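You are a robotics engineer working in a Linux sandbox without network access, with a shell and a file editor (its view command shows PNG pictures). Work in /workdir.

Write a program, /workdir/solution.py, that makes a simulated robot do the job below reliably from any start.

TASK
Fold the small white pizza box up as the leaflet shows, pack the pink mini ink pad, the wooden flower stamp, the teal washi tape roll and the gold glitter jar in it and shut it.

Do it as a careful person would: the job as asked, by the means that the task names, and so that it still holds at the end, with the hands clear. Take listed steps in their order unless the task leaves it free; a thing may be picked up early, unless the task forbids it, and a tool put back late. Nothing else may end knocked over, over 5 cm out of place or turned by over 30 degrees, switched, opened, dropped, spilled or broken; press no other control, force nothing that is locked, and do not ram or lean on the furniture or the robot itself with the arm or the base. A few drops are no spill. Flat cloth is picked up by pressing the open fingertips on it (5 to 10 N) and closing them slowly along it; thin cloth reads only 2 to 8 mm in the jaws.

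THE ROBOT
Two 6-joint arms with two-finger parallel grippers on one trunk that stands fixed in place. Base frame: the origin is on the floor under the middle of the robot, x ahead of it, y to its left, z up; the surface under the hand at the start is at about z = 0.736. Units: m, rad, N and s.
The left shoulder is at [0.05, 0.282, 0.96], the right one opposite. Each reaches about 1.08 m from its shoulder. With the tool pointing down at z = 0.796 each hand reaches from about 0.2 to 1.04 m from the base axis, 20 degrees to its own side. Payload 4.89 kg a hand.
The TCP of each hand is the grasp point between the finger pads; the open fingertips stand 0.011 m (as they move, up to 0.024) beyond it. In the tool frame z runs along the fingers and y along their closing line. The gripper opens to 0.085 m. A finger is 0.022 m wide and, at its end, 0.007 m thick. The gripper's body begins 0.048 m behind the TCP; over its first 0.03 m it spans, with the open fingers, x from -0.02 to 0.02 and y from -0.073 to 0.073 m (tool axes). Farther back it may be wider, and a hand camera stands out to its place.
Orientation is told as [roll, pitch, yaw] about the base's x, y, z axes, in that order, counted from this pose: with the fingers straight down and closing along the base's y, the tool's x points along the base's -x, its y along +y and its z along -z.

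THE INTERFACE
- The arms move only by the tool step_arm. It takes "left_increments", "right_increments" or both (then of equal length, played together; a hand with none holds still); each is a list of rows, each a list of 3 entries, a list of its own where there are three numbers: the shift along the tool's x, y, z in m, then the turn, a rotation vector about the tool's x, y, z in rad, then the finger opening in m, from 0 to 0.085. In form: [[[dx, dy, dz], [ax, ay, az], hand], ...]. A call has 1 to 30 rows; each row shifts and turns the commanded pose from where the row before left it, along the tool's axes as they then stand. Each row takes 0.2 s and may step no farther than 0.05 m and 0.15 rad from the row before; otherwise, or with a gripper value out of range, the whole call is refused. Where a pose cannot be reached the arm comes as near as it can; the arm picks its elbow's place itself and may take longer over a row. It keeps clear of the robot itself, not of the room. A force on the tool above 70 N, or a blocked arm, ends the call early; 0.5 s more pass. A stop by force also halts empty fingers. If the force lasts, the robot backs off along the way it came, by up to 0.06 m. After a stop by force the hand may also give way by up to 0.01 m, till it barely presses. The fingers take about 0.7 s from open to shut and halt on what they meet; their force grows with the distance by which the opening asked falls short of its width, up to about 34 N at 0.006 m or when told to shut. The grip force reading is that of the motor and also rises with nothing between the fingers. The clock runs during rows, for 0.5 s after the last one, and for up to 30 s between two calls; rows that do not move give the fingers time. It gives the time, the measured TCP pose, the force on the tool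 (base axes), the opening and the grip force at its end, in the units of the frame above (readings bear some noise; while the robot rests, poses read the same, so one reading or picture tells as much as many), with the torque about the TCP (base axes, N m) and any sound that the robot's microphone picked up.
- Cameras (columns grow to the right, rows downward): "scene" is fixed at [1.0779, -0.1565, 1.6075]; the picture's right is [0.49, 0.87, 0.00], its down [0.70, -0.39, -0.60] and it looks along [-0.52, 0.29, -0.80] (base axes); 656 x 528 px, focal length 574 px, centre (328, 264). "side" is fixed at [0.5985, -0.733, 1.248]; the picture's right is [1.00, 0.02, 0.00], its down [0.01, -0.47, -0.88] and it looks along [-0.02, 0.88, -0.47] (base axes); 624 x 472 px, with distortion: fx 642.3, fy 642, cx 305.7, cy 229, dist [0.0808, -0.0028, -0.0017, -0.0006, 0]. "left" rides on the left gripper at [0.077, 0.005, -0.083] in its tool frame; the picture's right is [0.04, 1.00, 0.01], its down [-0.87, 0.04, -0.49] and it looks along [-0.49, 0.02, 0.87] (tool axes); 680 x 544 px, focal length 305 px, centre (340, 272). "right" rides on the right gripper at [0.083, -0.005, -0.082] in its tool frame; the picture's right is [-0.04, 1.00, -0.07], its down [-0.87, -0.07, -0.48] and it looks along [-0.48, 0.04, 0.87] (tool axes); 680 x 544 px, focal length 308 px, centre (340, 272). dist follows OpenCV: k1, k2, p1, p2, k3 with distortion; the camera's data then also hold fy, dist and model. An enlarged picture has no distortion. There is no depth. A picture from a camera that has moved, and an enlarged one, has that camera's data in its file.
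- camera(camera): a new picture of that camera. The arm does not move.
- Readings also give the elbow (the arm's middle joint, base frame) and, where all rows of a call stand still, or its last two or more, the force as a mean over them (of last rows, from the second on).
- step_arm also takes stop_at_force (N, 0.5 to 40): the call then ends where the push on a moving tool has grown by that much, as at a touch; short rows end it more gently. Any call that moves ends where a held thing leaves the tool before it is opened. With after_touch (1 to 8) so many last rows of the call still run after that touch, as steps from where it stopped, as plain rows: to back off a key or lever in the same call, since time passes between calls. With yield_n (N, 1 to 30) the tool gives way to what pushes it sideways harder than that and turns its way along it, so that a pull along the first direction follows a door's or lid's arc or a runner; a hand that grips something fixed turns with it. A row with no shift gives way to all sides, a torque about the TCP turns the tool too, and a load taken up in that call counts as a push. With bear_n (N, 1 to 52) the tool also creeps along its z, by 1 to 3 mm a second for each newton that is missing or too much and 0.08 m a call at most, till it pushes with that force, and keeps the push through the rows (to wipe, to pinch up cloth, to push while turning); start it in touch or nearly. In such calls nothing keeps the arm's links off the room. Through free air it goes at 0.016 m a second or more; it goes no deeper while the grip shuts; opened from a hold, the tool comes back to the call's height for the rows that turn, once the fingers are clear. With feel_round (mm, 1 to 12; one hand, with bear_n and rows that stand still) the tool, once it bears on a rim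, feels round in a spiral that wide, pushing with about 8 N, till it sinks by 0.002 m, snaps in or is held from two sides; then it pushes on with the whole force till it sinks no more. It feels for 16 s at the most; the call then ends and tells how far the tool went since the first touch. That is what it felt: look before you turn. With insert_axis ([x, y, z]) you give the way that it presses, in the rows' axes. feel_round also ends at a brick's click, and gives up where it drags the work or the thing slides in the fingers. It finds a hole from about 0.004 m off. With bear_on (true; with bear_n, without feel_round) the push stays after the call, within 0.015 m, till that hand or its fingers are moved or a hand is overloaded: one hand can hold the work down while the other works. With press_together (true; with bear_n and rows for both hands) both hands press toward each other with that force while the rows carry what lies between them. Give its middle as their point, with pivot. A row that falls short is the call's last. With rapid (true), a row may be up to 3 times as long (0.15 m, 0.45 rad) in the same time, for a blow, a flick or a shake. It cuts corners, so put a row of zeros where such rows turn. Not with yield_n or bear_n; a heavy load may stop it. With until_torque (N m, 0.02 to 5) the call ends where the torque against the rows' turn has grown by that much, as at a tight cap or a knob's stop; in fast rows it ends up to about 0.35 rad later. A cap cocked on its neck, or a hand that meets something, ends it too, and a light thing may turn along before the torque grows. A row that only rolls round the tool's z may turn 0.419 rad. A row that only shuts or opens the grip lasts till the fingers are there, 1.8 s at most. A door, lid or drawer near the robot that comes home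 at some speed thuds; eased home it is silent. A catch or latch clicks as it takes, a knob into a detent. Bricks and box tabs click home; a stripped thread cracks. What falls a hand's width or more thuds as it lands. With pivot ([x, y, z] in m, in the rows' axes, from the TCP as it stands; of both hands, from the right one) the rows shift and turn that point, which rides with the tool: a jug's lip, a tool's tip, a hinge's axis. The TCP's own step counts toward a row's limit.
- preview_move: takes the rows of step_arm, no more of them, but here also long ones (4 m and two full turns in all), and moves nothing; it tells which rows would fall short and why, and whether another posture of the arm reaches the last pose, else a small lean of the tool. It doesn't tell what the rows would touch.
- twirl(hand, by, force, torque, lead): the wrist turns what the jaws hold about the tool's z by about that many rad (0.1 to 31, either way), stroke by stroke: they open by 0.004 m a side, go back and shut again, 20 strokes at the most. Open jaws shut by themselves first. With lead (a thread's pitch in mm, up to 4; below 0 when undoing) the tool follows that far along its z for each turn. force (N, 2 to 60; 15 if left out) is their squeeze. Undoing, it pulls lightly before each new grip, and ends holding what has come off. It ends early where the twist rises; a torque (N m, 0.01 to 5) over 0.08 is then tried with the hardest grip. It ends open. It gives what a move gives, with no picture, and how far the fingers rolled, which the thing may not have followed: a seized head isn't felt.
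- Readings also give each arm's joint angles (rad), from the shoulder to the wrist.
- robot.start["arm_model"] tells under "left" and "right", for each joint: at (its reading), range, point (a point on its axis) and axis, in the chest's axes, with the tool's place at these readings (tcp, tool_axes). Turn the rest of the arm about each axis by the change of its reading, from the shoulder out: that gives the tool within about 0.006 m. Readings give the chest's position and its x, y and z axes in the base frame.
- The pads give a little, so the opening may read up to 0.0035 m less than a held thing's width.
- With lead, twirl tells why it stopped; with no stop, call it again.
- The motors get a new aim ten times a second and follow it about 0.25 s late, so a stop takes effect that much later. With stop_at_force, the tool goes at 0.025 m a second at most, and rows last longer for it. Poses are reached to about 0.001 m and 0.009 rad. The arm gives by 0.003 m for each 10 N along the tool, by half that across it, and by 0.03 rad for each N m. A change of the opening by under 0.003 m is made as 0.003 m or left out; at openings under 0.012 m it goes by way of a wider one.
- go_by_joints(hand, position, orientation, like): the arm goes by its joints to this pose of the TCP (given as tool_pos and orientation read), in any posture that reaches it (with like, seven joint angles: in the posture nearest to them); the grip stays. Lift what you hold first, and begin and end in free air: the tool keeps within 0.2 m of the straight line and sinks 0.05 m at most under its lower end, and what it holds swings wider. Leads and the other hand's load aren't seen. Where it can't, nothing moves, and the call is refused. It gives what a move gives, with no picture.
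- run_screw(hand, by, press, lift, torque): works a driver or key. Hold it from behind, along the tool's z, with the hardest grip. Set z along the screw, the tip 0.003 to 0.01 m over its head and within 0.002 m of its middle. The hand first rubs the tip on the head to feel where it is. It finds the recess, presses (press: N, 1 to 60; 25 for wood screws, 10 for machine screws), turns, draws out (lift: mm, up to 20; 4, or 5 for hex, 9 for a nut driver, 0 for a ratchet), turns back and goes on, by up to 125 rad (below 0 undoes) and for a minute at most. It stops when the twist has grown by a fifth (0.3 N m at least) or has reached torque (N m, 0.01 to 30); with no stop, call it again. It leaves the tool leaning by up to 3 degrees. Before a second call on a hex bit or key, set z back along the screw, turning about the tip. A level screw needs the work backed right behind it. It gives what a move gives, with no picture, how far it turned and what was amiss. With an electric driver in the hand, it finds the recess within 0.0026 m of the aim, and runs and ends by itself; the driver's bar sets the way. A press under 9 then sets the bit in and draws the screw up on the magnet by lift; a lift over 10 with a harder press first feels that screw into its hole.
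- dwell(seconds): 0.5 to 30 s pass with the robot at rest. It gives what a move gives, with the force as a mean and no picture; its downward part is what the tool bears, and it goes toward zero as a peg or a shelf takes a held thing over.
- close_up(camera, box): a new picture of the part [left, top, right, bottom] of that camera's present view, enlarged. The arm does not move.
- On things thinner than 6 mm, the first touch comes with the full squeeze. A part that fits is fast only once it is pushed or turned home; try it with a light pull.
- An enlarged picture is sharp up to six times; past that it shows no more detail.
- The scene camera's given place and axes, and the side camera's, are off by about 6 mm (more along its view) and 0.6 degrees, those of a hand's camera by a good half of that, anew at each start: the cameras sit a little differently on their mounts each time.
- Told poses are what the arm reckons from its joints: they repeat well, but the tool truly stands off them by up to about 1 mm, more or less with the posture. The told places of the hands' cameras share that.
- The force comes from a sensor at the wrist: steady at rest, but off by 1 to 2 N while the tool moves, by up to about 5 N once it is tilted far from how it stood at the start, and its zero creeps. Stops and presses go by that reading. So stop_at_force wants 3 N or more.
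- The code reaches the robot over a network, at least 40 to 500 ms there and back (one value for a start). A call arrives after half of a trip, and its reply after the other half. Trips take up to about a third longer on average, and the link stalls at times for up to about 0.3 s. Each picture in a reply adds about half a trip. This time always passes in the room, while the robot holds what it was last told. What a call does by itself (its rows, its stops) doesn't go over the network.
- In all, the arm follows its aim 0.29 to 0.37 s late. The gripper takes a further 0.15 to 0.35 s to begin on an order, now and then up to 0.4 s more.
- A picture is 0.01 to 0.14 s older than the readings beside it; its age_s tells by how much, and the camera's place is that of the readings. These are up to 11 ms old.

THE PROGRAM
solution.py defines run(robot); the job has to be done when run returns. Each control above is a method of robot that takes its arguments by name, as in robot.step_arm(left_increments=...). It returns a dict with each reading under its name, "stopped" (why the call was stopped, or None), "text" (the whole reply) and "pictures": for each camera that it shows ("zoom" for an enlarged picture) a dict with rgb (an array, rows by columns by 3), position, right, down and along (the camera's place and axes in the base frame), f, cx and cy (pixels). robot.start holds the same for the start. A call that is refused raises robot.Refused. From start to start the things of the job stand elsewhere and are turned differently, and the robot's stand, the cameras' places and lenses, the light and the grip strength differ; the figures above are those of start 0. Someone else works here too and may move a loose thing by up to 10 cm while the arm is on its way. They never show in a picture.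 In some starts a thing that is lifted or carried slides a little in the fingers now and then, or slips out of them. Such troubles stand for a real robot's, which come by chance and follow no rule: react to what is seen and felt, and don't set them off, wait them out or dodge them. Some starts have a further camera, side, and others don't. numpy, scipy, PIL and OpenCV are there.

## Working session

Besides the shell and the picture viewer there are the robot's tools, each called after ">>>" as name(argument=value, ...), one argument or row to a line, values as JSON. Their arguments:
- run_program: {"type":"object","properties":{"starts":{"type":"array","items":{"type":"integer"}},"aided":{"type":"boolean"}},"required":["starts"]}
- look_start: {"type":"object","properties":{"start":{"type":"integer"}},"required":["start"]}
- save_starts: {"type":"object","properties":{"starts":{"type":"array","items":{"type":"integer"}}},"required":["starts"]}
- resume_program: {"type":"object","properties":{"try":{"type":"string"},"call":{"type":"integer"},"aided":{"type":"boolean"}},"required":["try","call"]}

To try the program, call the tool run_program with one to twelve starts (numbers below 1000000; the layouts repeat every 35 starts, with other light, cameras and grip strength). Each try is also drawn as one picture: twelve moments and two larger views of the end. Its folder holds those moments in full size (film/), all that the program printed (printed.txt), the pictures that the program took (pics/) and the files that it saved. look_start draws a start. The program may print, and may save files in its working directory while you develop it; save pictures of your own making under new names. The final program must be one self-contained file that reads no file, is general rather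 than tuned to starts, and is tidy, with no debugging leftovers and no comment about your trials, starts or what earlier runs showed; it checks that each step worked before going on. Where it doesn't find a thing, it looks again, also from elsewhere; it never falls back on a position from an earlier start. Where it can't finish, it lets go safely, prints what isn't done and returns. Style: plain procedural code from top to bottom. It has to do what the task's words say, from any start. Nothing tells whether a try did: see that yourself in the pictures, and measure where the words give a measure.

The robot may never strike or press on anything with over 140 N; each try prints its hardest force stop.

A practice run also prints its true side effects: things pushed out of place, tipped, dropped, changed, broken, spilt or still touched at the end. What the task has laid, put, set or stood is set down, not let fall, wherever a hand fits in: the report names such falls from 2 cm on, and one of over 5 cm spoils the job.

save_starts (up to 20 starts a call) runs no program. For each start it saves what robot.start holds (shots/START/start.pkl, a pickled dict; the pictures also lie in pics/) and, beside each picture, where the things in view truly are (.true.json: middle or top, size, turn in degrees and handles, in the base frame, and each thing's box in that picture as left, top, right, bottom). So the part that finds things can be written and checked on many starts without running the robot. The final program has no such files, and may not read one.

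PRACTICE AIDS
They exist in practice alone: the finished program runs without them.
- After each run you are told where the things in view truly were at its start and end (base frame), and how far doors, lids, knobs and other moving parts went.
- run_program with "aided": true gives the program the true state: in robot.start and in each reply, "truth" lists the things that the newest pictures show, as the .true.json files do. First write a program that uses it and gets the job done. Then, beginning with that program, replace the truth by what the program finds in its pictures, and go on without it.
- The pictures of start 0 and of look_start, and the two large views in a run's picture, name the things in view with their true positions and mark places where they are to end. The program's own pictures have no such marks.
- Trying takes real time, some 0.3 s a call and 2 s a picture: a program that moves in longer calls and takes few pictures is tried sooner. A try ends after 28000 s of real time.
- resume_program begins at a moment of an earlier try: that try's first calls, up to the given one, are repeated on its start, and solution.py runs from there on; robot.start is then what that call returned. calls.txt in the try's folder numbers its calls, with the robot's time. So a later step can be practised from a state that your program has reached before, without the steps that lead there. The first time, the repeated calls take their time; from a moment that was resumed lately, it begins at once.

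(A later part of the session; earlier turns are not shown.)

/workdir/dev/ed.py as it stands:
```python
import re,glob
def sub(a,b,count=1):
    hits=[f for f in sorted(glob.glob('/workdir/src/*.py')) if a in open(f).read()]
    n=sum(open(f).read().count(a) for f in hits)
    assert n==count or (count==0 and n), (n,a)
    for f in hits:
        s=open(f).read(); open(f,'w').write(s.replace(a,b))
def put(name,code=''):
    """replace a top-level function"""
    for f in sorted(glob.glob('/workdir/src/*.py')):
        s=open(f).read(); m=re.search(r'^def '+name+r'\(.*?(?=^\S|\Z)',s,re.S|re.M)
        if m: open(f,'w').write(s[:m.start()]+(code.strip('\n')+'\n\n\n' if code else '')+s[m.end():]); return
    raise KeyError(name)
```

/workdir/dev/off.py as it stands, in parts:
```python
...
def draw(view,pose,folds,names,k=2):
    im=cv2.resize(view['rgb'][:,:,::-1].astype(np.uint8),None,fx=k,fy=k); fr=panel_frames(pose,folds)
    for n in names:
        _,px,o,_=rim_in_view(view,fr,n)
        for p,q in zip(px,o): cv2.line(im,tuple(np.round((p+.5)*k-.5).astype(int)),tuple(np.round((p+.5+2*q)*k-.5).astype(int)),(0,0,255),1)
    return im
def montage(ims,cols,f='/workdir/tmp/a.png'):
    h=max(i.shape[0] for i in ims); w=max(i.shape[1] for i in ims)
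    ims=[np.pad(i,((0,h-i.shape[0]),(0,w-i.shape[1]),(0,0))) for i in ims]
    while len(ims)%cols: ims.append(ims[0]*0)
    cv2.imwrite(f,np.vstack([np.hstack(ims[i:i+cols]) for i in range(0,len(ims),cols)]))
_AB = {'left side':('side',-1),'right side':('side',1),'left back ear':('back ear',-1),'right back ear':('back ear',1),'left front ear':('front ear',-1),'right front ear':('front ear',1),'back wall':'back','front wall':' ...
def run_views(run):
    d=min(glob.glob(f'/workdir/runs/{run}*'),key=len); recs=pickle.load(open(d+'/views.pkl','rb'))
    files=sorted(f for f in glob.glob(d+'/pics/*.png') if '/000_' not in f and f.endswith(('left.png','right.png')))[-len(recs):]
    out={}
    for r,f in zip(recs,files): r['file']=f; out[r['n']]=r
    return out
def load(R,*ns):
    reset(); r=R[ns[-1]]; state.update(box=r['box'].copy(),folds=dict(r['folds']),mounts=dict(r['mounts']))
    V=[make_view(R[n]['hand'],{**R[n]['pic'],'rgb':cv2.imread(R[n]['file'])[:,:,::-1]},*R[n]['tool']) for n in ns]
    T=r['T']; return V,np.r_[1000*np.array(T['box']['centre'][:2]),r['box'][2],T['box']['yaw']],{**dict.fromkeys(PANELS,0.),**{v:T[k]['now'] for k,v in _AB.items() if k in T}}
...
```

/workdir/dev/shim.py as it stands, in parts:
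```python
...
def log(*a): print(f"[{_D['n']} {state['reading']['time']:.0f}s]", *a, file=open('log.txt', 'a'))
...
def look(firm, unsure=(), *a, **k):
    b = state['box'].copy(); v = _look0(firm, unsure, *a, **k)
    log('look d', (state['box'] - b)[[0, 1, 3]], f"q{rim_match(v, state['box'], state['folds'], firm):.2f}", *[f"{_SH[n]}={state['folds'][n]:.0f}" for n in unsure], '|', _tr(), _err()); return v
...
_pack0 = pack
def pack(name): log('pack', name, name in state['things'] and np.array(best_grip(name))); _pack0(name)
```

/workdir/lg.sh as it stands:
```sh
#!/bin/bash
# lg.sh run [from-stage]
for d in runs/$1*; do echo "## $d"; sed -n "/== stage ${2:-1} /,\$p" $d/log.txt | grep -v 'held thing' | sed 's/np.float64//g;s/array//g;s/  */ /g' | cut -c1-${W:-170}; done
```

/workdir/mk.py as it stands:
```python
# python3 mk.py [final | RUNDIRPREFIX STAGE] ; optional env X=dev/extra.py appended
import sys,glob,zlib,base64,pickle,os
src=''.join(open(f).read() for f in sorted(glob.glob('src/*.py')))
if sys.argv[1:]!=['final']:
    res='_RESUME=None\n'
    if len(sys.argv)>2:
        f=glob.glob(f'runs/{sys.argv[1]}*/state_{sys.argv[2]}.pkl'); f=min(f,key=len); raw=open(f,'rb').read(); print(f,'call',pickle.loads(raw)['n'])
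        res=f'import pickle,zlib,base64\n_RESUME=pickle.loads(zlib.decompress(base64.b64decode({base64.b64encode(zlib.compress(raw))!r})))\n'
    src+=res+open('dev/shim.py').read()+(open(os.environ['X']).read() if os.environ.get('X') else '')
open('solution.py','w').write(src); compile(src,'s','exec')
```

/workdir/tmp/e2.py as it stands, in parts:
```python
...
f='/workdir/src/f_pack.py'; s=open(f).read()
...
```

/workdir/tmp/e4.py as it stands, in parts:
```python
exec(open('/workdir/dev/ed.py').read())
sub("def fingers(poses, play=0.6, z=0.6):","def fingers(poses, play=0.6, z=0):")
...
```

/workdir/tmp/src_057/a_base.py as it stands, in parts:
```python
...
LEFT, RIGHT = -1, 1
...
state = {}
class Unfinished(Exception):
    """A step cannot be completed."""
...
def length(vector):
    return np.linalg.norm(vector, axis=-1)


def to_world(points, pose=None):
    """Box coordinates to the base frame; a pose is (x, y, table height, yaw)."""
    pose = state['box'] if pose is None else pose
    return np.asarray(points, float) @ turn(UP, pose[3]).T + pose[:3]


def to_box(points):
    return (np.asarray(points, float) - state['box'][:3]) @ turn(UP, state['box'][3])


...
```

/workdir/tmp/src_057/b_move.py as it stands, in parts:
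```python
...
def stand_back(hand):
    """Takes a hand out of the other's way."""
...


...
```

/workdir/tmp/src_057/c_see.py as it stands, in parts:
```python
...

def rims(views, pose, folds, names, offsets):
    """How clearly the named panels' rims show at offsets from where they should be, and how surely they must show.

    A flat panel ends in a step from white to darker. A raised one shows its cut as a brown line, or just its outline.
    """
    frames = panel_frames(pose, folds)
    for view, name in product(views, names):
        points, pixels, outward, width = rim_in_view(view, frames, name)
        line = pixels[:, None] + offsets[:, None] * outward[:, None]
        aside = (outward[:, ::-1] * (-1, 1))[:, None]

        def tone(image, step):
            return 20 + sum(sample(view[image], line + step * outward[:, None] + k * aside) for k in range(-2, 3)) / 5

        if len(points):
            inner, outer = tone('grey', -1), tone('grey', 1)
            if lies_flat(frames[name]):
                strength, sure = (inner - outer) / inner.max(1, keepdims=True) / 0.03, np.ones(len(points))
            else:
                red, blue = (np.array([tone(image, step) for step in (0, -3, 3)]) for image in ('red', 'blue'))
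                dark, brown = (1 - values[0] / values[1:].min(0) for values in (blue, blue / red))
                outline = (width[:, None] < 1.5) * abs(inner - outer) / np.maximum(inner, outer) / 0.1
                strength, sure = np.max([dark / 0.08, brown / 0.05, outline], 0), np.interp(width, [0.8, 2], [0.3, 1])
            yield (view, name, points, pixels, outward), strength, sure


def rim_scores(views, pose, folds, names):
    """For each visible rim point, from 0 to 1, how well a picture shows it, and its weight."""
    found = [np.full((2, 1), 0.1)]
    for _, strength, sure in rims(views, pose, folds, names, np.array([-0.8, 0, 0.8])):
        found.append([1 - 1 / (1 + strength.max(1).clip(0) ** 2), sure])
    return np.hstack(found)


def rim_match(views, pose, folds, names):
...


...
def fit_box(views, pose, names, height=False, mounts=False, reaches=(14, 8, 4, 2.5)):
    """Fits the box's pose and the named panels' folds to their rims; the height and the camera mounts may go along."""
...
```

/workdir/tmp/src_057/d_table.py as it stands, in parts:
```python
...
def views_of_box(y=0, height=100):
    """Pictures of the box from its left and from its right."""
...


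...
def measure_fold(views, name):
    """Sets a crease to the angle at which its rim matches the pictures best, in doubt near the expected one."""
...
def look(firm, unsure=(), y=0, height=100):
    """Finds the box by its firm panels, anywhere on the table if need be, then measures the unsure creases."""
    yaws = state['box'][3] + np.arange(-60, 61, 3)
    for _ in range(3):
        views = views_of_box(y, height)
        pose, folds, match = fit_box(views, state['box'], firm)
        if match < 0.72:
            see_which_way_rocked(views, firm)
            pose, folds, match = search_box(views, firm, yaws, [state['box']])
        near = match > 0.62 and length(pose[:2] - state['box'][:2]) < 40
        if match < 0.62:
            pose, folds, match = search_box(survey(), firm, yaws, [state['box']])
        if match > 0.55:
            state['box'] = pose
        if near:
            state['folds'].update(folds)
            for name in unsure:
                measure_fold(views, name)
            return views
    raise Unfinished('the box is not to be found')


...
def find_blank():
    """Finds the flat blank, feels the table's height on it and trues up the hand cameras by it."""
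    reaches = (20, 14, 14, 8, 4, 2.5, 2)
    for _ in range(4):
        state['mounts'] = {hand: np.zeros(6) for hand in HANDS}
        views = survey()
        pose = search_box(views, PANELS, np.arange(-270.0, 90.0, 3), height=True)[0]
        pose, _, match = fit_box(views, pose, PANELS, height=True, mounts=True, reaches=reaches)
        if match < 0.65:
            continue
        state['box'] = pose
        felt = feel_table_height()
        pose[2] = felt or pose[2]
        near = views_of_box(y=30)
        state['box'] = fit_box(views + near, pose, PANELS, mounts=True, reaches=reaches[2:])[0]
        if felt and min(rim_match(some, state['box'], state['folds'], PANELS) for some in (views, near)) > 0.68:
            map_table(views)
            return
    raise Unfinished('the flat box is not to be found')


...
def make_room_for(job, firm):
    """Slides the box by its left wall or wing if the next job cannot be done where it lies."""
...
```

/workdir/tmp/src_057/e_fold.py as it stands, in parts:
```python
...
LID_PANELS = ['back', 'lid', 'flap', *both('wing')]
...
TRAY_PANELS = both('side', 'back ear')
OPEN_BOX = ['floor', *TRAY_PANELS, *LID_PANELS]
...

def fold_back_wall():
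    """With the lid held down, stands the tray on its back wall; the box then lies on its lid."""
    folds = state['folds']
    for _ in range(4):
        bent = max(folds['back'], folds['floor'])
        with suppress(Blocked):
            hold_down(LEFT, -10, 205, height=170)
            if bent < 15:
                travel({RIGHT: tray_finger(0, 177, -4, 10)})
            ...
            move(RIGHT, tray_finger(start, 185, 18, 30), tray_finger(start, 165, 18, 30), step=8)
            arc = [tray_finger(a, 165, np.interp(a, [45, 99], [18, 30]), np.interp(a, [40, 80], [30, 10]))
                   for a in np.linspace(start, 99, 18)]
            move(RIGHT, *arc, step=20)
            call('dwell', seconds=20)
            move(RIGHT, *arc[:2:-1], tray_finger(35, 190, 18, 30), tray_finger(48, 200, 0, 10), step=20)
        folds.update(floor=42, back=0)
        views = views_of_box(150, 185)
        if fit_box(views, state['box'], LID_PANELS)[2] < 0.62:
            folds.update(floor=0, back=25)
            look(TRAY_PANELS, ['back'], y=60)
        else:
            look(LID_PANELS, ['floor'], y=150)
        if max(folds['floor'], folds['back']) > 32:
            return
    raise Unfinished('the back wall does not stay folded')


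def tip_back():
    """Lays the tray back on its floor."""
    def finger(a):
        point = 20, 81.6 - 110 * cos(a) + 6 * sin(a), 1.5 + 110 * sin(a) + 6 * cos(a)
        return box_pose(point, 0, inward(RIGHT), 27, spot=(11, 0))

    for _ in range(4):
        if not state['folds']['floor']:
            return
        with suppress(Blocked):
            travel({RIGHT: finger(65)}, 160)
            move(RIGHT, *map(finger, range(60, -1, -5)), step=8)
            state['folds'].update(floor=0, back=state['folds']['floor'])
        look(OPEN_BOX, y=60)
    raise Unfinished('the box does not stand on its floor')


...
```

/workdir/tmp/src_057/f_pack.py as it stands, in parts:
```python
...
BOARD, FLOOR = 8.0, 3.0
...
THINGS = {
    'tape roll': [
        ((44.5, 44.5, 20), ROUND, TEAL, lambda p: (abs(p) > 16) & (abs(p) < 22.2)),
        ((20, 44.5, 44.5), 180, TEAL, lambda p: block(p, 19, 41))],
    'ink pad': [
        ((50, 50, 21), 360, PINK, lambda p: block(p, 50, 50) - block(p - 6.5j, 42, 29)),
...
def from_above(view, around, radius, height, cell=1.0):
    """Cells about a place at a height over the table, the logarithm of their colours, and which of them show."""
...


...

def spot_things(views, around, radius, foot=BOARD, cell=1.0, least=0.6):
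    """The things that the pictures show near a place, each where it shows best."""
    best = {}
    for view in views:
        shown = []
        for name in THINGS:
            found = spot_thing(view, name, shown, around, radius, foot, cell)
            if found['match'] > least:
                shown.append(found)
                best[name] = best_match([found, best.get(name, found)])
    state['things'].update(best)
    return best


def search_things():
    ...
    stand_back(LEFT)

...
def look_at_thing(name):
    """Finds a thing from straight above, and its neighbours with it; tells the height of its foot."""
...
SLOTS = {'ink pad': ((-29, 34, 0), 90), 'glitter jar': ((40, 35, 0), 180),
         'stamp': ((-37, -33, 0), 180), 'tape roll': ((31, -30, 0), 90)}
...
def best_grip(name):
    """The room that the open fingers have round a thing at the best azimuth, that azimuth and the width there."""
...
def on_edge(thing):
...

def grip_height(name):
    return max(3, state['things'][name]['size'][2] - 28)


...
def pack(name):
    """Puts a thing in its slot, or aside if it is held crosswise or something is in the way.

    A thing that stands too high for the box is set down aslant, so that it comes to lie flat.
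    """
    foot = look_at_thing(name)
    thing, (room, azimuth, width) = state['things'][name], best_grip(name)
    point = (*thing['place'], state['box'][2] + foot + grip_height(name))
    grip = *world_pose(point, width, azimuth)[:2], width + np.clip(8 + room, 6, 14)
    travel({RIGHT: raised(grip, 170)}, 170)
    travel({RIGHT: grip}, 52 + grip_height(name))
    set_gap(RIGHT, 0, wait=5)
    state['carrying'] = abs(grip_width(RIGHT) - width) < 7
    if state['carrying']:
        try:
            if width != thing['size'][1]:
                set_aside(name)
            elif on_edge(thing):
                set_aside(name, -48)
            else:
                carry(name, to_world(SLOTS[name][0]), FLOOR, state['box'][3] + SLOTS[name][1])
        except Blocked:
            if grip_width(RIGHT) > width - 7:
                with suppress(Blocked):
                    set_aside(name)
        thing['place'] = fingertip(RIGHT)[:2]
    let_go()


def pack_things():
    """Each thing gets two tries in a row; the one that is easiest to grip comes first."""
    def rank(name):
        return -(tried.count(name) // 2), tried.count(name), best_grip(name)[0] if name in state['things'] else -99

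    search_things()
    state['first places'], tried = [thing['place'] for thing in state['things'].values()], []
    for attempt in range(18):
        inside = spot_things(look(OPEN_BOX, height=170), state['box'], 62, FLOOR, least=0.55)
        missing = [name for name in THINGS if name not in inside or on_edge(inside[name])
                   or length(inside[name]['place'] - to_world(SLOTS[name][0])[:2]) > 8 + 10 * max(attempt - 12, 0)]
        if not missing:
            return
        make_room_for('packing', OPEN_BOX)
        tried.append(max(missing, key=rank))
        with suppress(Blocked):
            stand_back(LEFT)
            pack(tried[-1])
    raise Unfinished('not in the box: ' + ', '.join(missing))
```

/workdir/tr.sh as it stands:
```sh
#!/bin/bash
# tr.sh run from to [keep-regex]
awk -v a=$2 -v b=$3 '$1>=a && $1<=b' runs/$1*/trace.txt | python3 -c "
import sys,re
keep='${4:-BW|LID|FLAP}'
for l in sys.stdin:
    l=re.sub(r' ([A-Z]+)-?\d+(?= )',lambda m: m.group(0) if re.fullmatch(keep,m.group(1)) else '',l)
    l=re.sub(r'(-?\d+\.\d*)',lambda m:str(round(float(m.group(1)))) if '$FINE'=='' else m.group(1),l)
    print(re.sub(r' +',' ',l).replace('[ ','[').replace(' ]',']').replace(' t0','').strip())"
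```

```bash
cd /workdir
cat > tmp/v7.py <<'E'
exec(open('/workdir/dev/off.py').read())
R=run_views('057_start90'); ims=[]
V,b,F=load(R,199,200)
for v in V: ims.append(v['rgb'][:,:,::-1].astype(np.uint8))
for v in V: ims.append(draw(v,b,F,LID_PANELS,1))
print([rim_match([v],fit_box(V,b,LID_PANELS)[0],state['folds'],LID_PANELS) for v in V])
montage(ims,2)
E
python3 tmp/v7.py; grep -E "look d|search_box" runs/057_start90/log.txt | cut -c1-75 | head -20
```

```text
[np.float64(0.5955314101099892), np.float64(0.48337105819859455)]
[12 15s] search_box (array([441.7,  26.5, 749.3, -24.2]), np.float64(0.6386
[35 84s] search_box (array([434. ,  18.6, 748.6, -74. ]), np.float64(0.7125
[35 84s] look d [ 2.9 -3.6  2.9] q0.71 |  true [-0.1  1.1  2.4] y-74 t0
[45 108s] look d [-1.9 -4.7  0.8] q0.73 |  true [-0.7  1.3  2.4] y-89 t0
[61 148s] look d [0.1 6.6 0.2] q0.72 RS=23 | RS24 true [-1.1  1.3  2.4] y-8
[75 198s] search_box (array([436.3,  26.6, 748.6, -88.8]), np.float64(0.699
[75 198s] look d [0.5 0.7 0.2] q0.70 RS=84 | RS86 RBE-9 RFE-9 true [-0.4  1
[91 240s] search_box (array([437.1,  23.1, 748.6, -89.2]), np.float64(0.701
[91 240s] look d [ 0.8 -3.4 -0.4] q0.70 LS=25 | LS26 RS86 RBE-9 RFE-9 true 
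[105 292s] search_box (array([437.9,  23.7, 748.6, -89.8]), np.float64(0.63
[105 292s] look d [ 0.8  0.6 -0.6] q0.64 LS=87 | LS86 RS86 LBE-10 RBE-9 LFE
[126 350s] search_box (array([438.3,  22.1, 748.6, -89.3]), np.float64(0.65
[126 350s] look d [ 0.4 -1.6  0.4] q0.65 LS=86 LFE=84 LBE=81 | LS86 RS86 LB
[147 408s] search_box (array([438.5,  22.7, 748.6, -89.3]), np.float64(0.65
[147 408s] look d [ 0.2  0.5 -0. ] q0.66 RS=85 RFE=84 RBE=82 | LS86 RS86 LB
[162 446s] search_box (array([444. ,  23. , 748.6, -89.6]), np.float64(0.70
[162 446s] look d [ 5.5  0.4 -0.3] q0.71 IW=22 | LS86 RS86 LBE82 RBE83 LFE8
[200 534s] search_box (array([442.8,  20.9, 748.6, -89.7]), np.float64(0.55
[213 556s] search_box (array([443.7,  21.8, 748.6, -90. ]), np.float64(0.52
[217 565s] search_box (array([442.7,  21.1, 748.6, -89.8]), np.float64(0.55
```

View /workdir/tmp/a.png

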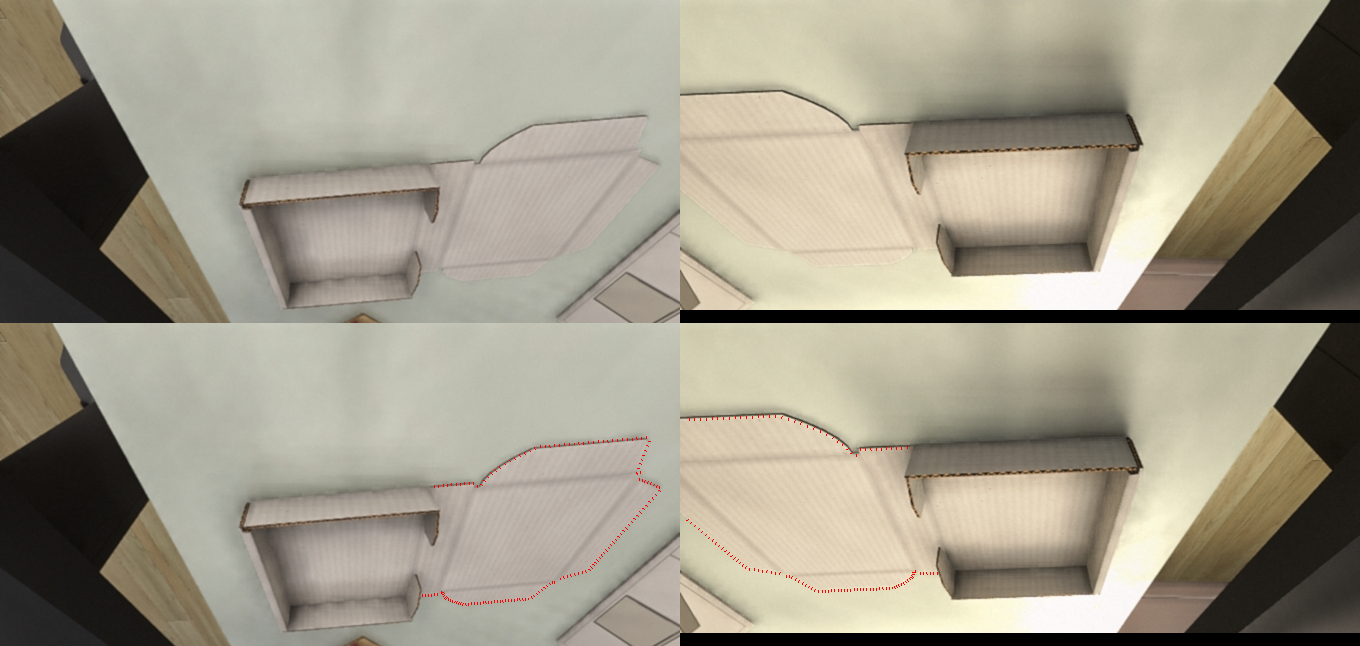

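```bash
cd /workdir && cat > tmp/v8.py <<'E'
exec(open('/workdir/dev/off.py').read())
import inspect
cv2.setNumThreads(1)
src=open('/workdir/src/c_see.py').read(); r0=src[src.index('def rims('):src.index('def rim_scores')]
old="strength, sure = (inner - outer) / inner.max(1, keepdims=True) / 0.03, np.ones(len(points))"
G="(inner - outer) / inner.max(1, keepdims=True) / 0.03"
def H(k): return f"(tone('red',-{k})/tone('grey',-{k})-tone('red',{k})/tone('grey',{k}))"
VAR={'A':G,'max.008':f"np.maximum({G},{H(1)}/0.008)",'max.012':f"np.maximum({G},{H(1)}/0.012)",'sum.01':f"{G}+{H(1)}/0.01",'clip.01':f"({G}).clip(0)+{H(1)}.clip(0)/0.01"}
for run in sys.argv[1:]:
    R=run_views(run); d=min(glob.glob(f'/workdir/runs/{run}*'),key=len); L=open(d+'/log.txt').read()
    ns=[int(x) for x in re.findall(r'\[(\d+) \d+s\] look d',L[:L.index('stage 9')] if 'stage 9' in L else L)]
    if '90' in run[4:]: ns.append(200)
    o=[]
    for k,e in VAR.items():
        exec(r0.replace(old,f"strength, sure = {e}, np.ones(len(points))"))
        V,b,F=load(R,ns[-1]-1,ns[-1]); state['folds']={n:(a if abs(a)>5 else 0) for n,a in F.items()}
        p,_,m=fit_box(V,b+(3,-3,0,1),LID_PANELS); fm=[]
        for dd in ((0,40,0,0),(0,-39,0,0),(35,0,0,0),(-35,0,0,0),(0,0,0,20),(20,20,0,-20)):
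            q,_,mm=fit_box(V,b+dd,LID_PANELS)
            if length(q[:2]-b[:2])>8: fm.append(mm)
        o.append(f"{100*m:.0f}/{100*max(fm):.0f} e{length(p[:2]-b[:2]):.1f}")
    print(run,' | '.join(o),flush=True)
E
(python3 tmp/v8.py 057_start90 057_start81 057_start82 057_start84 057_start86 057_start87 057_start89 057_start91 > tmp/o1 & python3 tmp/v8.py 051_start{36,38,40,43,48,53,62,66} 052_start{72,74} > tmp/o2; wait); cat tmp/o1 tmp/o2
```

```text
057_start90 56/41 e2.3 | 74/47 e2.5 | 64/45 e2.4 | 75/41 e1.1 | 78/48 e1.8
057_start81 91/47 e0.3 | 91/53 e0.3 | 91/51 e0.3 | 92/47 e0.8 | 93/53 e0.3
057_start82 82/46 e1.5 | 82/50 e1.5 | 82/49 e1.5 | 70/43 e1.7 | 82/50 e1.5
057_start84 94/49 e0.7 | 94/52 e0.7 | 94/51 e0.7 | 94/50 e1.0 | 94/51 e0.8
057_start86 77/45 e0.5 | 82/54 e0.4 | 79/48 e0.4 | 82/49 e0.6 | 85/53 e0.5
057_start87 92/50 e1.1 | 93/56 e1.1 | 93/54 e1.2 | 92/49 e1.0 | 93/56 e1.2
057_start89 95/49 e0.9 | 95/54 e1.1 | 95/53 e1.0 | 95/54 e1.1 | 95/55 e1.0
057_start91 93/49 e1.9 | 93/53 e1.9 | 93/51 e1.9 | 93/55 e2.1 | 94/52 e1.9
051_start36 90/47 e1.6 | 90/55 e1.6 | 90/58 e1.6 | 79/45 e1.9 | 91/55 e1.6
051_start38 87/47 e1.0 | 88/50 e1.0 | 87/49 e1.0 | 87/46 e0.8 | 88/50 e0.9
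051_start40 88/48 e1.7 | 89/57 e1.6 | 88/54 e1.7 | 85/42 e2.1 | 90/57 e1.7
051_start43 88/46 e0.6 | 88/50 e0.5 | 88/48 e0.5 | 69/34 e1.1 | 89/51 e0.7
051_start48 95/50 e1.1 | 95/55 e1.2 | 95/53 e1.1 | 94/47 e1.2 | 95/55 e1.2
051_start53 93/51 e1.1 | 93/54 e1.0 | 93/53 e1.1 | 90/52 e0.5 | 93/55 e1.0
051_start62 75/43 e1.2 | 76/50 e1.2 | 76/45 e1.2 | 55/34 e1.6 | 76/48 e1.2
051_start66 95/49 e0.7 | 95/53 e0.8 | 95/51 e0.7 | 94/47 e0.8 | 95/52 e0.7
052_start72 90/48 e1.2 | 91/52 e1.2 | 90/50 e1.2 | 93/48 e1.2 | 93/52 e1.2
052_start74 80/45 e2.3 | 81/49 e2.3 | 81/48 e2.3 | 76/43 e2.0 | 82/49 e2.3
```

```bash
cd /workdir && cat > tmp/e5.py <<'E'
exec(open('/workdir/dev/ed.py').read())
sub('''                strength, sure = (inner - outer) / inner.max(1, keepdims=True) / 0.03, np.ones(len(points))
''','''                darker = (inner - outer) / inner.max(1, keepdims=True)
                cooler = tone('red', -1) / inner - tone('red', 1) / outer
                strength, sure = darker.clip(0) / 0.03 + cooler.clip(0) / 0.01, np.ones(len(points))
''')
sub('''    A flat panel ends in a step from white to darker. A raised one shows its cut as a brown line, or just its outline.
''','''    A flat panel ends in a step from warm white to a darker or cooler colour.
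    A raised one shows its cut as a brown line, or just its outline.
''')
sub('''    for _ in range(3):
        views = views_of_box(y, height)''','''    for least in (0.64, 0.6, 0.55):
        views = views_of_box(y, height)''')
sub('''        near = match > 0.62 and length(pose[:2] - state['box'][:2]) < 40
        if match < 0.62:''','''        near = match > least and length(pose[:2] - state['box'][:2]) < 40
        if match < least:''')
sub('''    for _ in range(4):
        state['mounts'] =''','''    for least in (0.68, 0.66, 0.62, 0.58):
        state['mounts'] =''')
sub("        if match < 0.65:\n            continue","        if match < least:\n            continue")
sub("for some in (views, near)) > 0.68:","for some in (views, near)) > least:")
E
python3 tmp/e5.py; cat > tmp/v9.py <<'E'
exec(open('/workdir/dev/off.py').read())
cv2.setNumThreads(1)
for run in sys.argv[1:]:
    R=run_views(run); d=min(glob.glob(f'/workdir/runs/{run}*'),key=len); L=open(d+'/log.txt').read()
    o=[]
    for key in ('fold_back_wall','tip_back'):
        n=int(re.search(r'\[(\d+) \d+s\] look d',L[L.index(key):]).group(1))
        V,b,F=load(R,n-1,n)
        state['folds'].update(floor=42,back=0); a=fit_box(V,state['box'],LID_PANELS)[2]
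        state['folds'].update(floor=0,back=25); c=fit_box(V,state['box'],TRAY_PANELS)[2]
        o.append(f"lid{100*a:.0f} tray{100*c:.0f}")
    worst=[]
    for m in re.finditer(r'\[(\d+) \d+s\] look d.*? q[\d.]+ ([A-Z]+)=(\d+)',L):
        n=int(m.group(1)); V,b,F=load(R,n-1,n); name=dict(zip('LS RS LBE RBE LFE RFE BW FW WT IW LID FLAP LW RW FLOOR'.split(),[*_AB.values(),'floor']))[m.group(2)]
        nxt=min(k for k in R if k>n); state['box']=R[nxt]['box']
        if length(state['box'][:2]-R[n]['box'][:2])>14: continue
        measure_fold(V,name)
        if abs(state['folds'][name]-int(m.group(3)))>3: worst.append((m.group(2),m.group(3),float(state['folds'][name])))
    print(run,' | '.join(o),worst,flush=True)
E
(python3 tmp/v9.py 057_start81 057_start82 057_start84 057_start86 057_start87 057_start89 057_start91 > tmp/o1 & python3 tmp/v9.py 051_start{36,38,43,62,66} 052_start{72,74} > tmp/o2; wait); cat tmp/o1 tmp/o2; ./lg.sh 057_start89 16 | grep -E "spot|pack|>>" | cut -c1-90
```

```text
057_start81 lid92 tray11 | lid13 tray87 []
057_start82 lid83 tray15 | lid18 tray89 []
057_start84 lid95 tray13 | lid9 tray88 []
057_start86 lid87 tray14 | lid8 tray88 [('LS', '88', 101.0)]
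057_start87 lid93 tray12 | lid10 tray90 []
057_start89 lid96 tray13 | lid10 tray84 []
057_start91 lid93 tray12 | lid7 tray85 []
051_start36 lid90 tray12 | lid8 tray88 []
051_start38 lid89 tray12 | lid13 tray85 []
051_start43 lid93 tray10 | lid9 tray88 []
051_start62 lid76 tray14 | lid9 tray90 []
051_start66 lid93 tray12 | lid7 tray87 []
052_start72 lid93 tray11 | lid8 tray88 []
052_start74 lid81 tray12 | lid7 tray86 []
[341 837s] == stage 16 pack_things () [591.9 159.5 729.6 -85.3]
[354 852s] spot 400 g90/1 s78/2 t84/2
[359 883s] spot 62
[360 892s] pack stamp [ 7.8 60. 38.1]
[364 901s] spot 150 t87/1 s79/1 g92/2
[378 940s] spot 62 s91/3
[379 949s] pack tape roll [ 7.7 80. 44.5]
[383 958s] spot 150 t90/2 i89/2 g89/2
[395 994s] spot 62 t58/5 s90/3 g57/353
[396 1004s] pack tape roll [-2. 10. 48.5]
[400 1012s] spot 150 s89/0
[404 1022s] spot 150 t73/1 s89/0
[407 1042s] >> ["stopped in row 4 (right hand): the force on the tool changed by as much a
[411 1046s] spot 62 t58/5 s90/3
[412 1057s] pack ink pad [ 7.7 75. 54.5]
[416 1066s] spot 150 i90/2
[429 1102s] spot 62 t58/4 s90/3 g58/353
[430 1113s] pack ink pad [ 7.7 75. 53. ]
[434 1122s] spot 150
[438 1135s] spot 150
[451 1162s] spot 400 g89/1 t67/4 i87/3 s90/2
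[456 1203s] spot 150 i91/1
[470 1250s] spot 62 t58/5 i77/1 s90/4 g57/353
[471 1264s] pack glitter jar [ -4.7 -40. 32.1]
[475 1272s] spot 150 t75/1 i86/1 s89/1
[479 1289s] spot 150 t75/1 i86/1 s89/1
[492 1321s] spot 400 g89/1 t66/4 i81/2 s91/2
[497 1362s] spot 150 g91/1
[512 1412s] spot 62 t57/5 i78/2 s92/3 g90/2
[513 1429s] pack tape roll [-2.1 10. 48.5]
[517 1438s] spot 150 t74/2 i87/1 s90/0 g91/1
[533 1492s] spot 62 i78/0 s91/3 g89/1
[534 1509s] pack tape roll [ 7.5 95. 41.8]
[538 1518s] spot 150 t82/3
[554 1572s] spot 62 i76/1 s91/3 g89/2
[555 1590s] pack tape roll [ 7.7 10. 41.8]
[559 1599s] spot 150 t92/1
[573 1650s] spot 62 t81/1 i78/1 s91/3 g88/2
```

```bash
cd /workdir && cat > tmp/v10.py <<'E'
exec(open('/workdir/dev/off.py').read())
R=run_views('057_start89'); ims=[]
for n in (394,395,404,511,572,573):
    V,b,F=load(R,n); state['lost']=set(); state['things']={}
    r=spot_things(V,state['box'],62,FLOOR,least=0.4); t=R[n]['T']['teal washi tape roll']
    print(n,t['tilt'],t['foot_top_z'],{k[0]:(round(100*f['match']),to_box((*f['place'],0))[:2].round()) for k,f in r.items()})
    cells,col,seen=from_above(V[0],state['box'],100,25,0.7)
    ims.append(np.ascontiguousarray((np.exp(col)-20).clip(0,255).astype(np.uint8)[:,:,::-1]))
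montage(ims,3)
E
python3 tmp/v10.py; ./tr.sh 057_start89 385 392 | cut -c1-60; grep -E "^\[(38[4-9]|39[0-3])" runs/057_start89/log.txt | cut -c1-100; grep -h "spot 62" runs/05[1257]*/log.txt | grep -oE "[tisg][0-9]+/[0-9]+" | awk -F'[/]' '{k=substr($1,1,1) ($2>12?"F":"T"); v=substr($1,2)+0; if(!(k in lo)||v<lo[k])lo[k]=v; if(v>hi[k])hi[k]=v; n[k]++; if(v<68)c[k]++} END{for(k in n)print k,n[k],lo[k],hi[k],c[k]}'
```

```text
394 90 [0.727, 0.782] {'t': (58, array([ 40., -46.])), 's': (88, array([-34., -34.]))}
395 90 [0.727, 0.782] {'s': (90, array([-39., -34.])), 'g': (57, array([ 37., -49.]))}
404 90 [0.727, 0.782] {'s': (89, array([-36., -33.])), 'g': (51, array([ 38., -47.]))}
511 90 [0.727, 0.782] {'t': (57, array([ 40., -46.])), 'i': (78, array([-30.,  34.])), 's': (88, array([-35., -34.])), 'g': (84, array([40., 34.]))}
572 180 [0.733, 0.752] {'t': (74, array([ 29., -30.])), 'i': (78, array([-30.,  33.])), 's': (90, array([-34., -35.])), 'g': (85, array([41., 34.]))}
573 180 [0.733, 0.752] {'t': (80, array([ 31., -29.])), 'i': (71, array([-32.,  34.])), 's': (92, array([-39., -34.])), 'g': (88, array([39., 34.]))}
385 r[330 237 56] F[0 -1 1] g57 true [-1 0 2] y-85
386 r[329 237 14] F[0 0 1] g57 true [-1 0 2] y-85
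387 r[329 237 14] F[0 0 0] g43 true [-1 0 2] y-85
388 r[329 237 51] F[0 0 0] g43 true [-1 0 2] y-85
389 r[31 -29 49] F[0 0 0] g32 BW42 true [-1 0 2] y-85
390 r[31 -30 49] F[0 0 1] g42 BW42 true [-1 0 2] y-85
391 r[31 -30 60] F[0 0 0] g42 BW42 true [-1 0 2] y-85
392 l[-90 0 185] F[0 1 1] g85 r[85 0 175] F[1 -1 0] g85 true
[389 985s] >> ['stopped in row 24 (right hand): the held thing left the tool; the commanded pose is 
gF 3 57 58 3
sT 39 87 92 
tT 89 57 82 5
gT 61 79 95 
iT 44 70 81 
```

View /workdir/tmp/a.png

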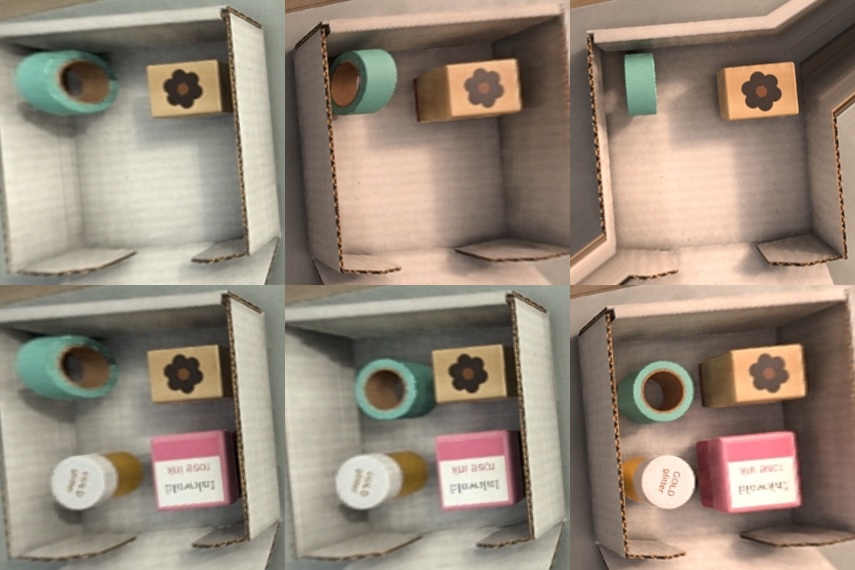

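```bash
cd /workdir && cat > tmp/e6.py <<'E'
exec(open('/workdir/dev/ed.py').read())
sub("foot=BOARD, cell=1.0, least=0.6)","foot=BOARD, cell=1.0, least=0.63)")
sub("LID_PANELS)[2] < 0.62:","LID_PANELS)[2] < 0.45:")
sub('''def grip_height(''','''def in_slot(name, leeway):
    thing = state['things'][name]
    return not on_edge(thing) and length(thing['place'] - to_world(SLOTS[name][0])[:2]) < leeway


def grip_height(''')
sub("def pack(name):","def pack(name, foot):")
sub("    foot = look_at_thing(name)\n    thing, (room","    thing, (room")
put('pack_things','''
def pack_things():
    """Each thing gets two tries in a row; the one that is easiest to grip comes first."""
    def rank(name):
        return -(tried.count(name) // 2), tried.count(name), best_grip(name)[0] if name in state['things'] else -99

    search_things()
    state['first places'] = [thing['place'] for thing in state['things'].values()]
    tried, seen_from_above = [], []
    for leeway in [8] * 14 + [18, 28, 38, 48, 130]:
        inside = spot_things(look(OPEN_BOX, height=170), state['box'], 62, FLOOR)
        missing = [name for name in THINGS if name not in (*inside, *seen_from_above) or not in_slot(name, leeway)]
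        if not missing:
            return
        make_room_for('packing', OPEN_BOX)
        name = max(missing, key=rank)
        tried.append(name)
        with suppress(Blocked):
            stand_back(LEFT)
            foot = look_at_thing(name)
            if in_slot(name, leeway):
                seen_from_above.append(name)
            else:
                seen_from_above.clear()
                pack(name, foot)
    raise Unfinished('not in the box: ' + ', '.join(missing))
''')
s=open('/workdir/dev/shim.py').read().replace("def pack(name): log","def pack(name, foot): log").replace("_pack0(name)\n","_pack0(name, foot)\n").replace("; _pack0(name)","; _pack0(name, foot)") ; open('/workdir/dev/shim.py','w').write(s)
E
python3 tmp/e6.py; tail -1 dev/shim.py; python3 mk.py; cp -r src tmp/src_058
```

```text
def pack(name, foot): log('pack', name, name in state['things'] and np.array(best_grip(name))); _pack0(name, foot)
```

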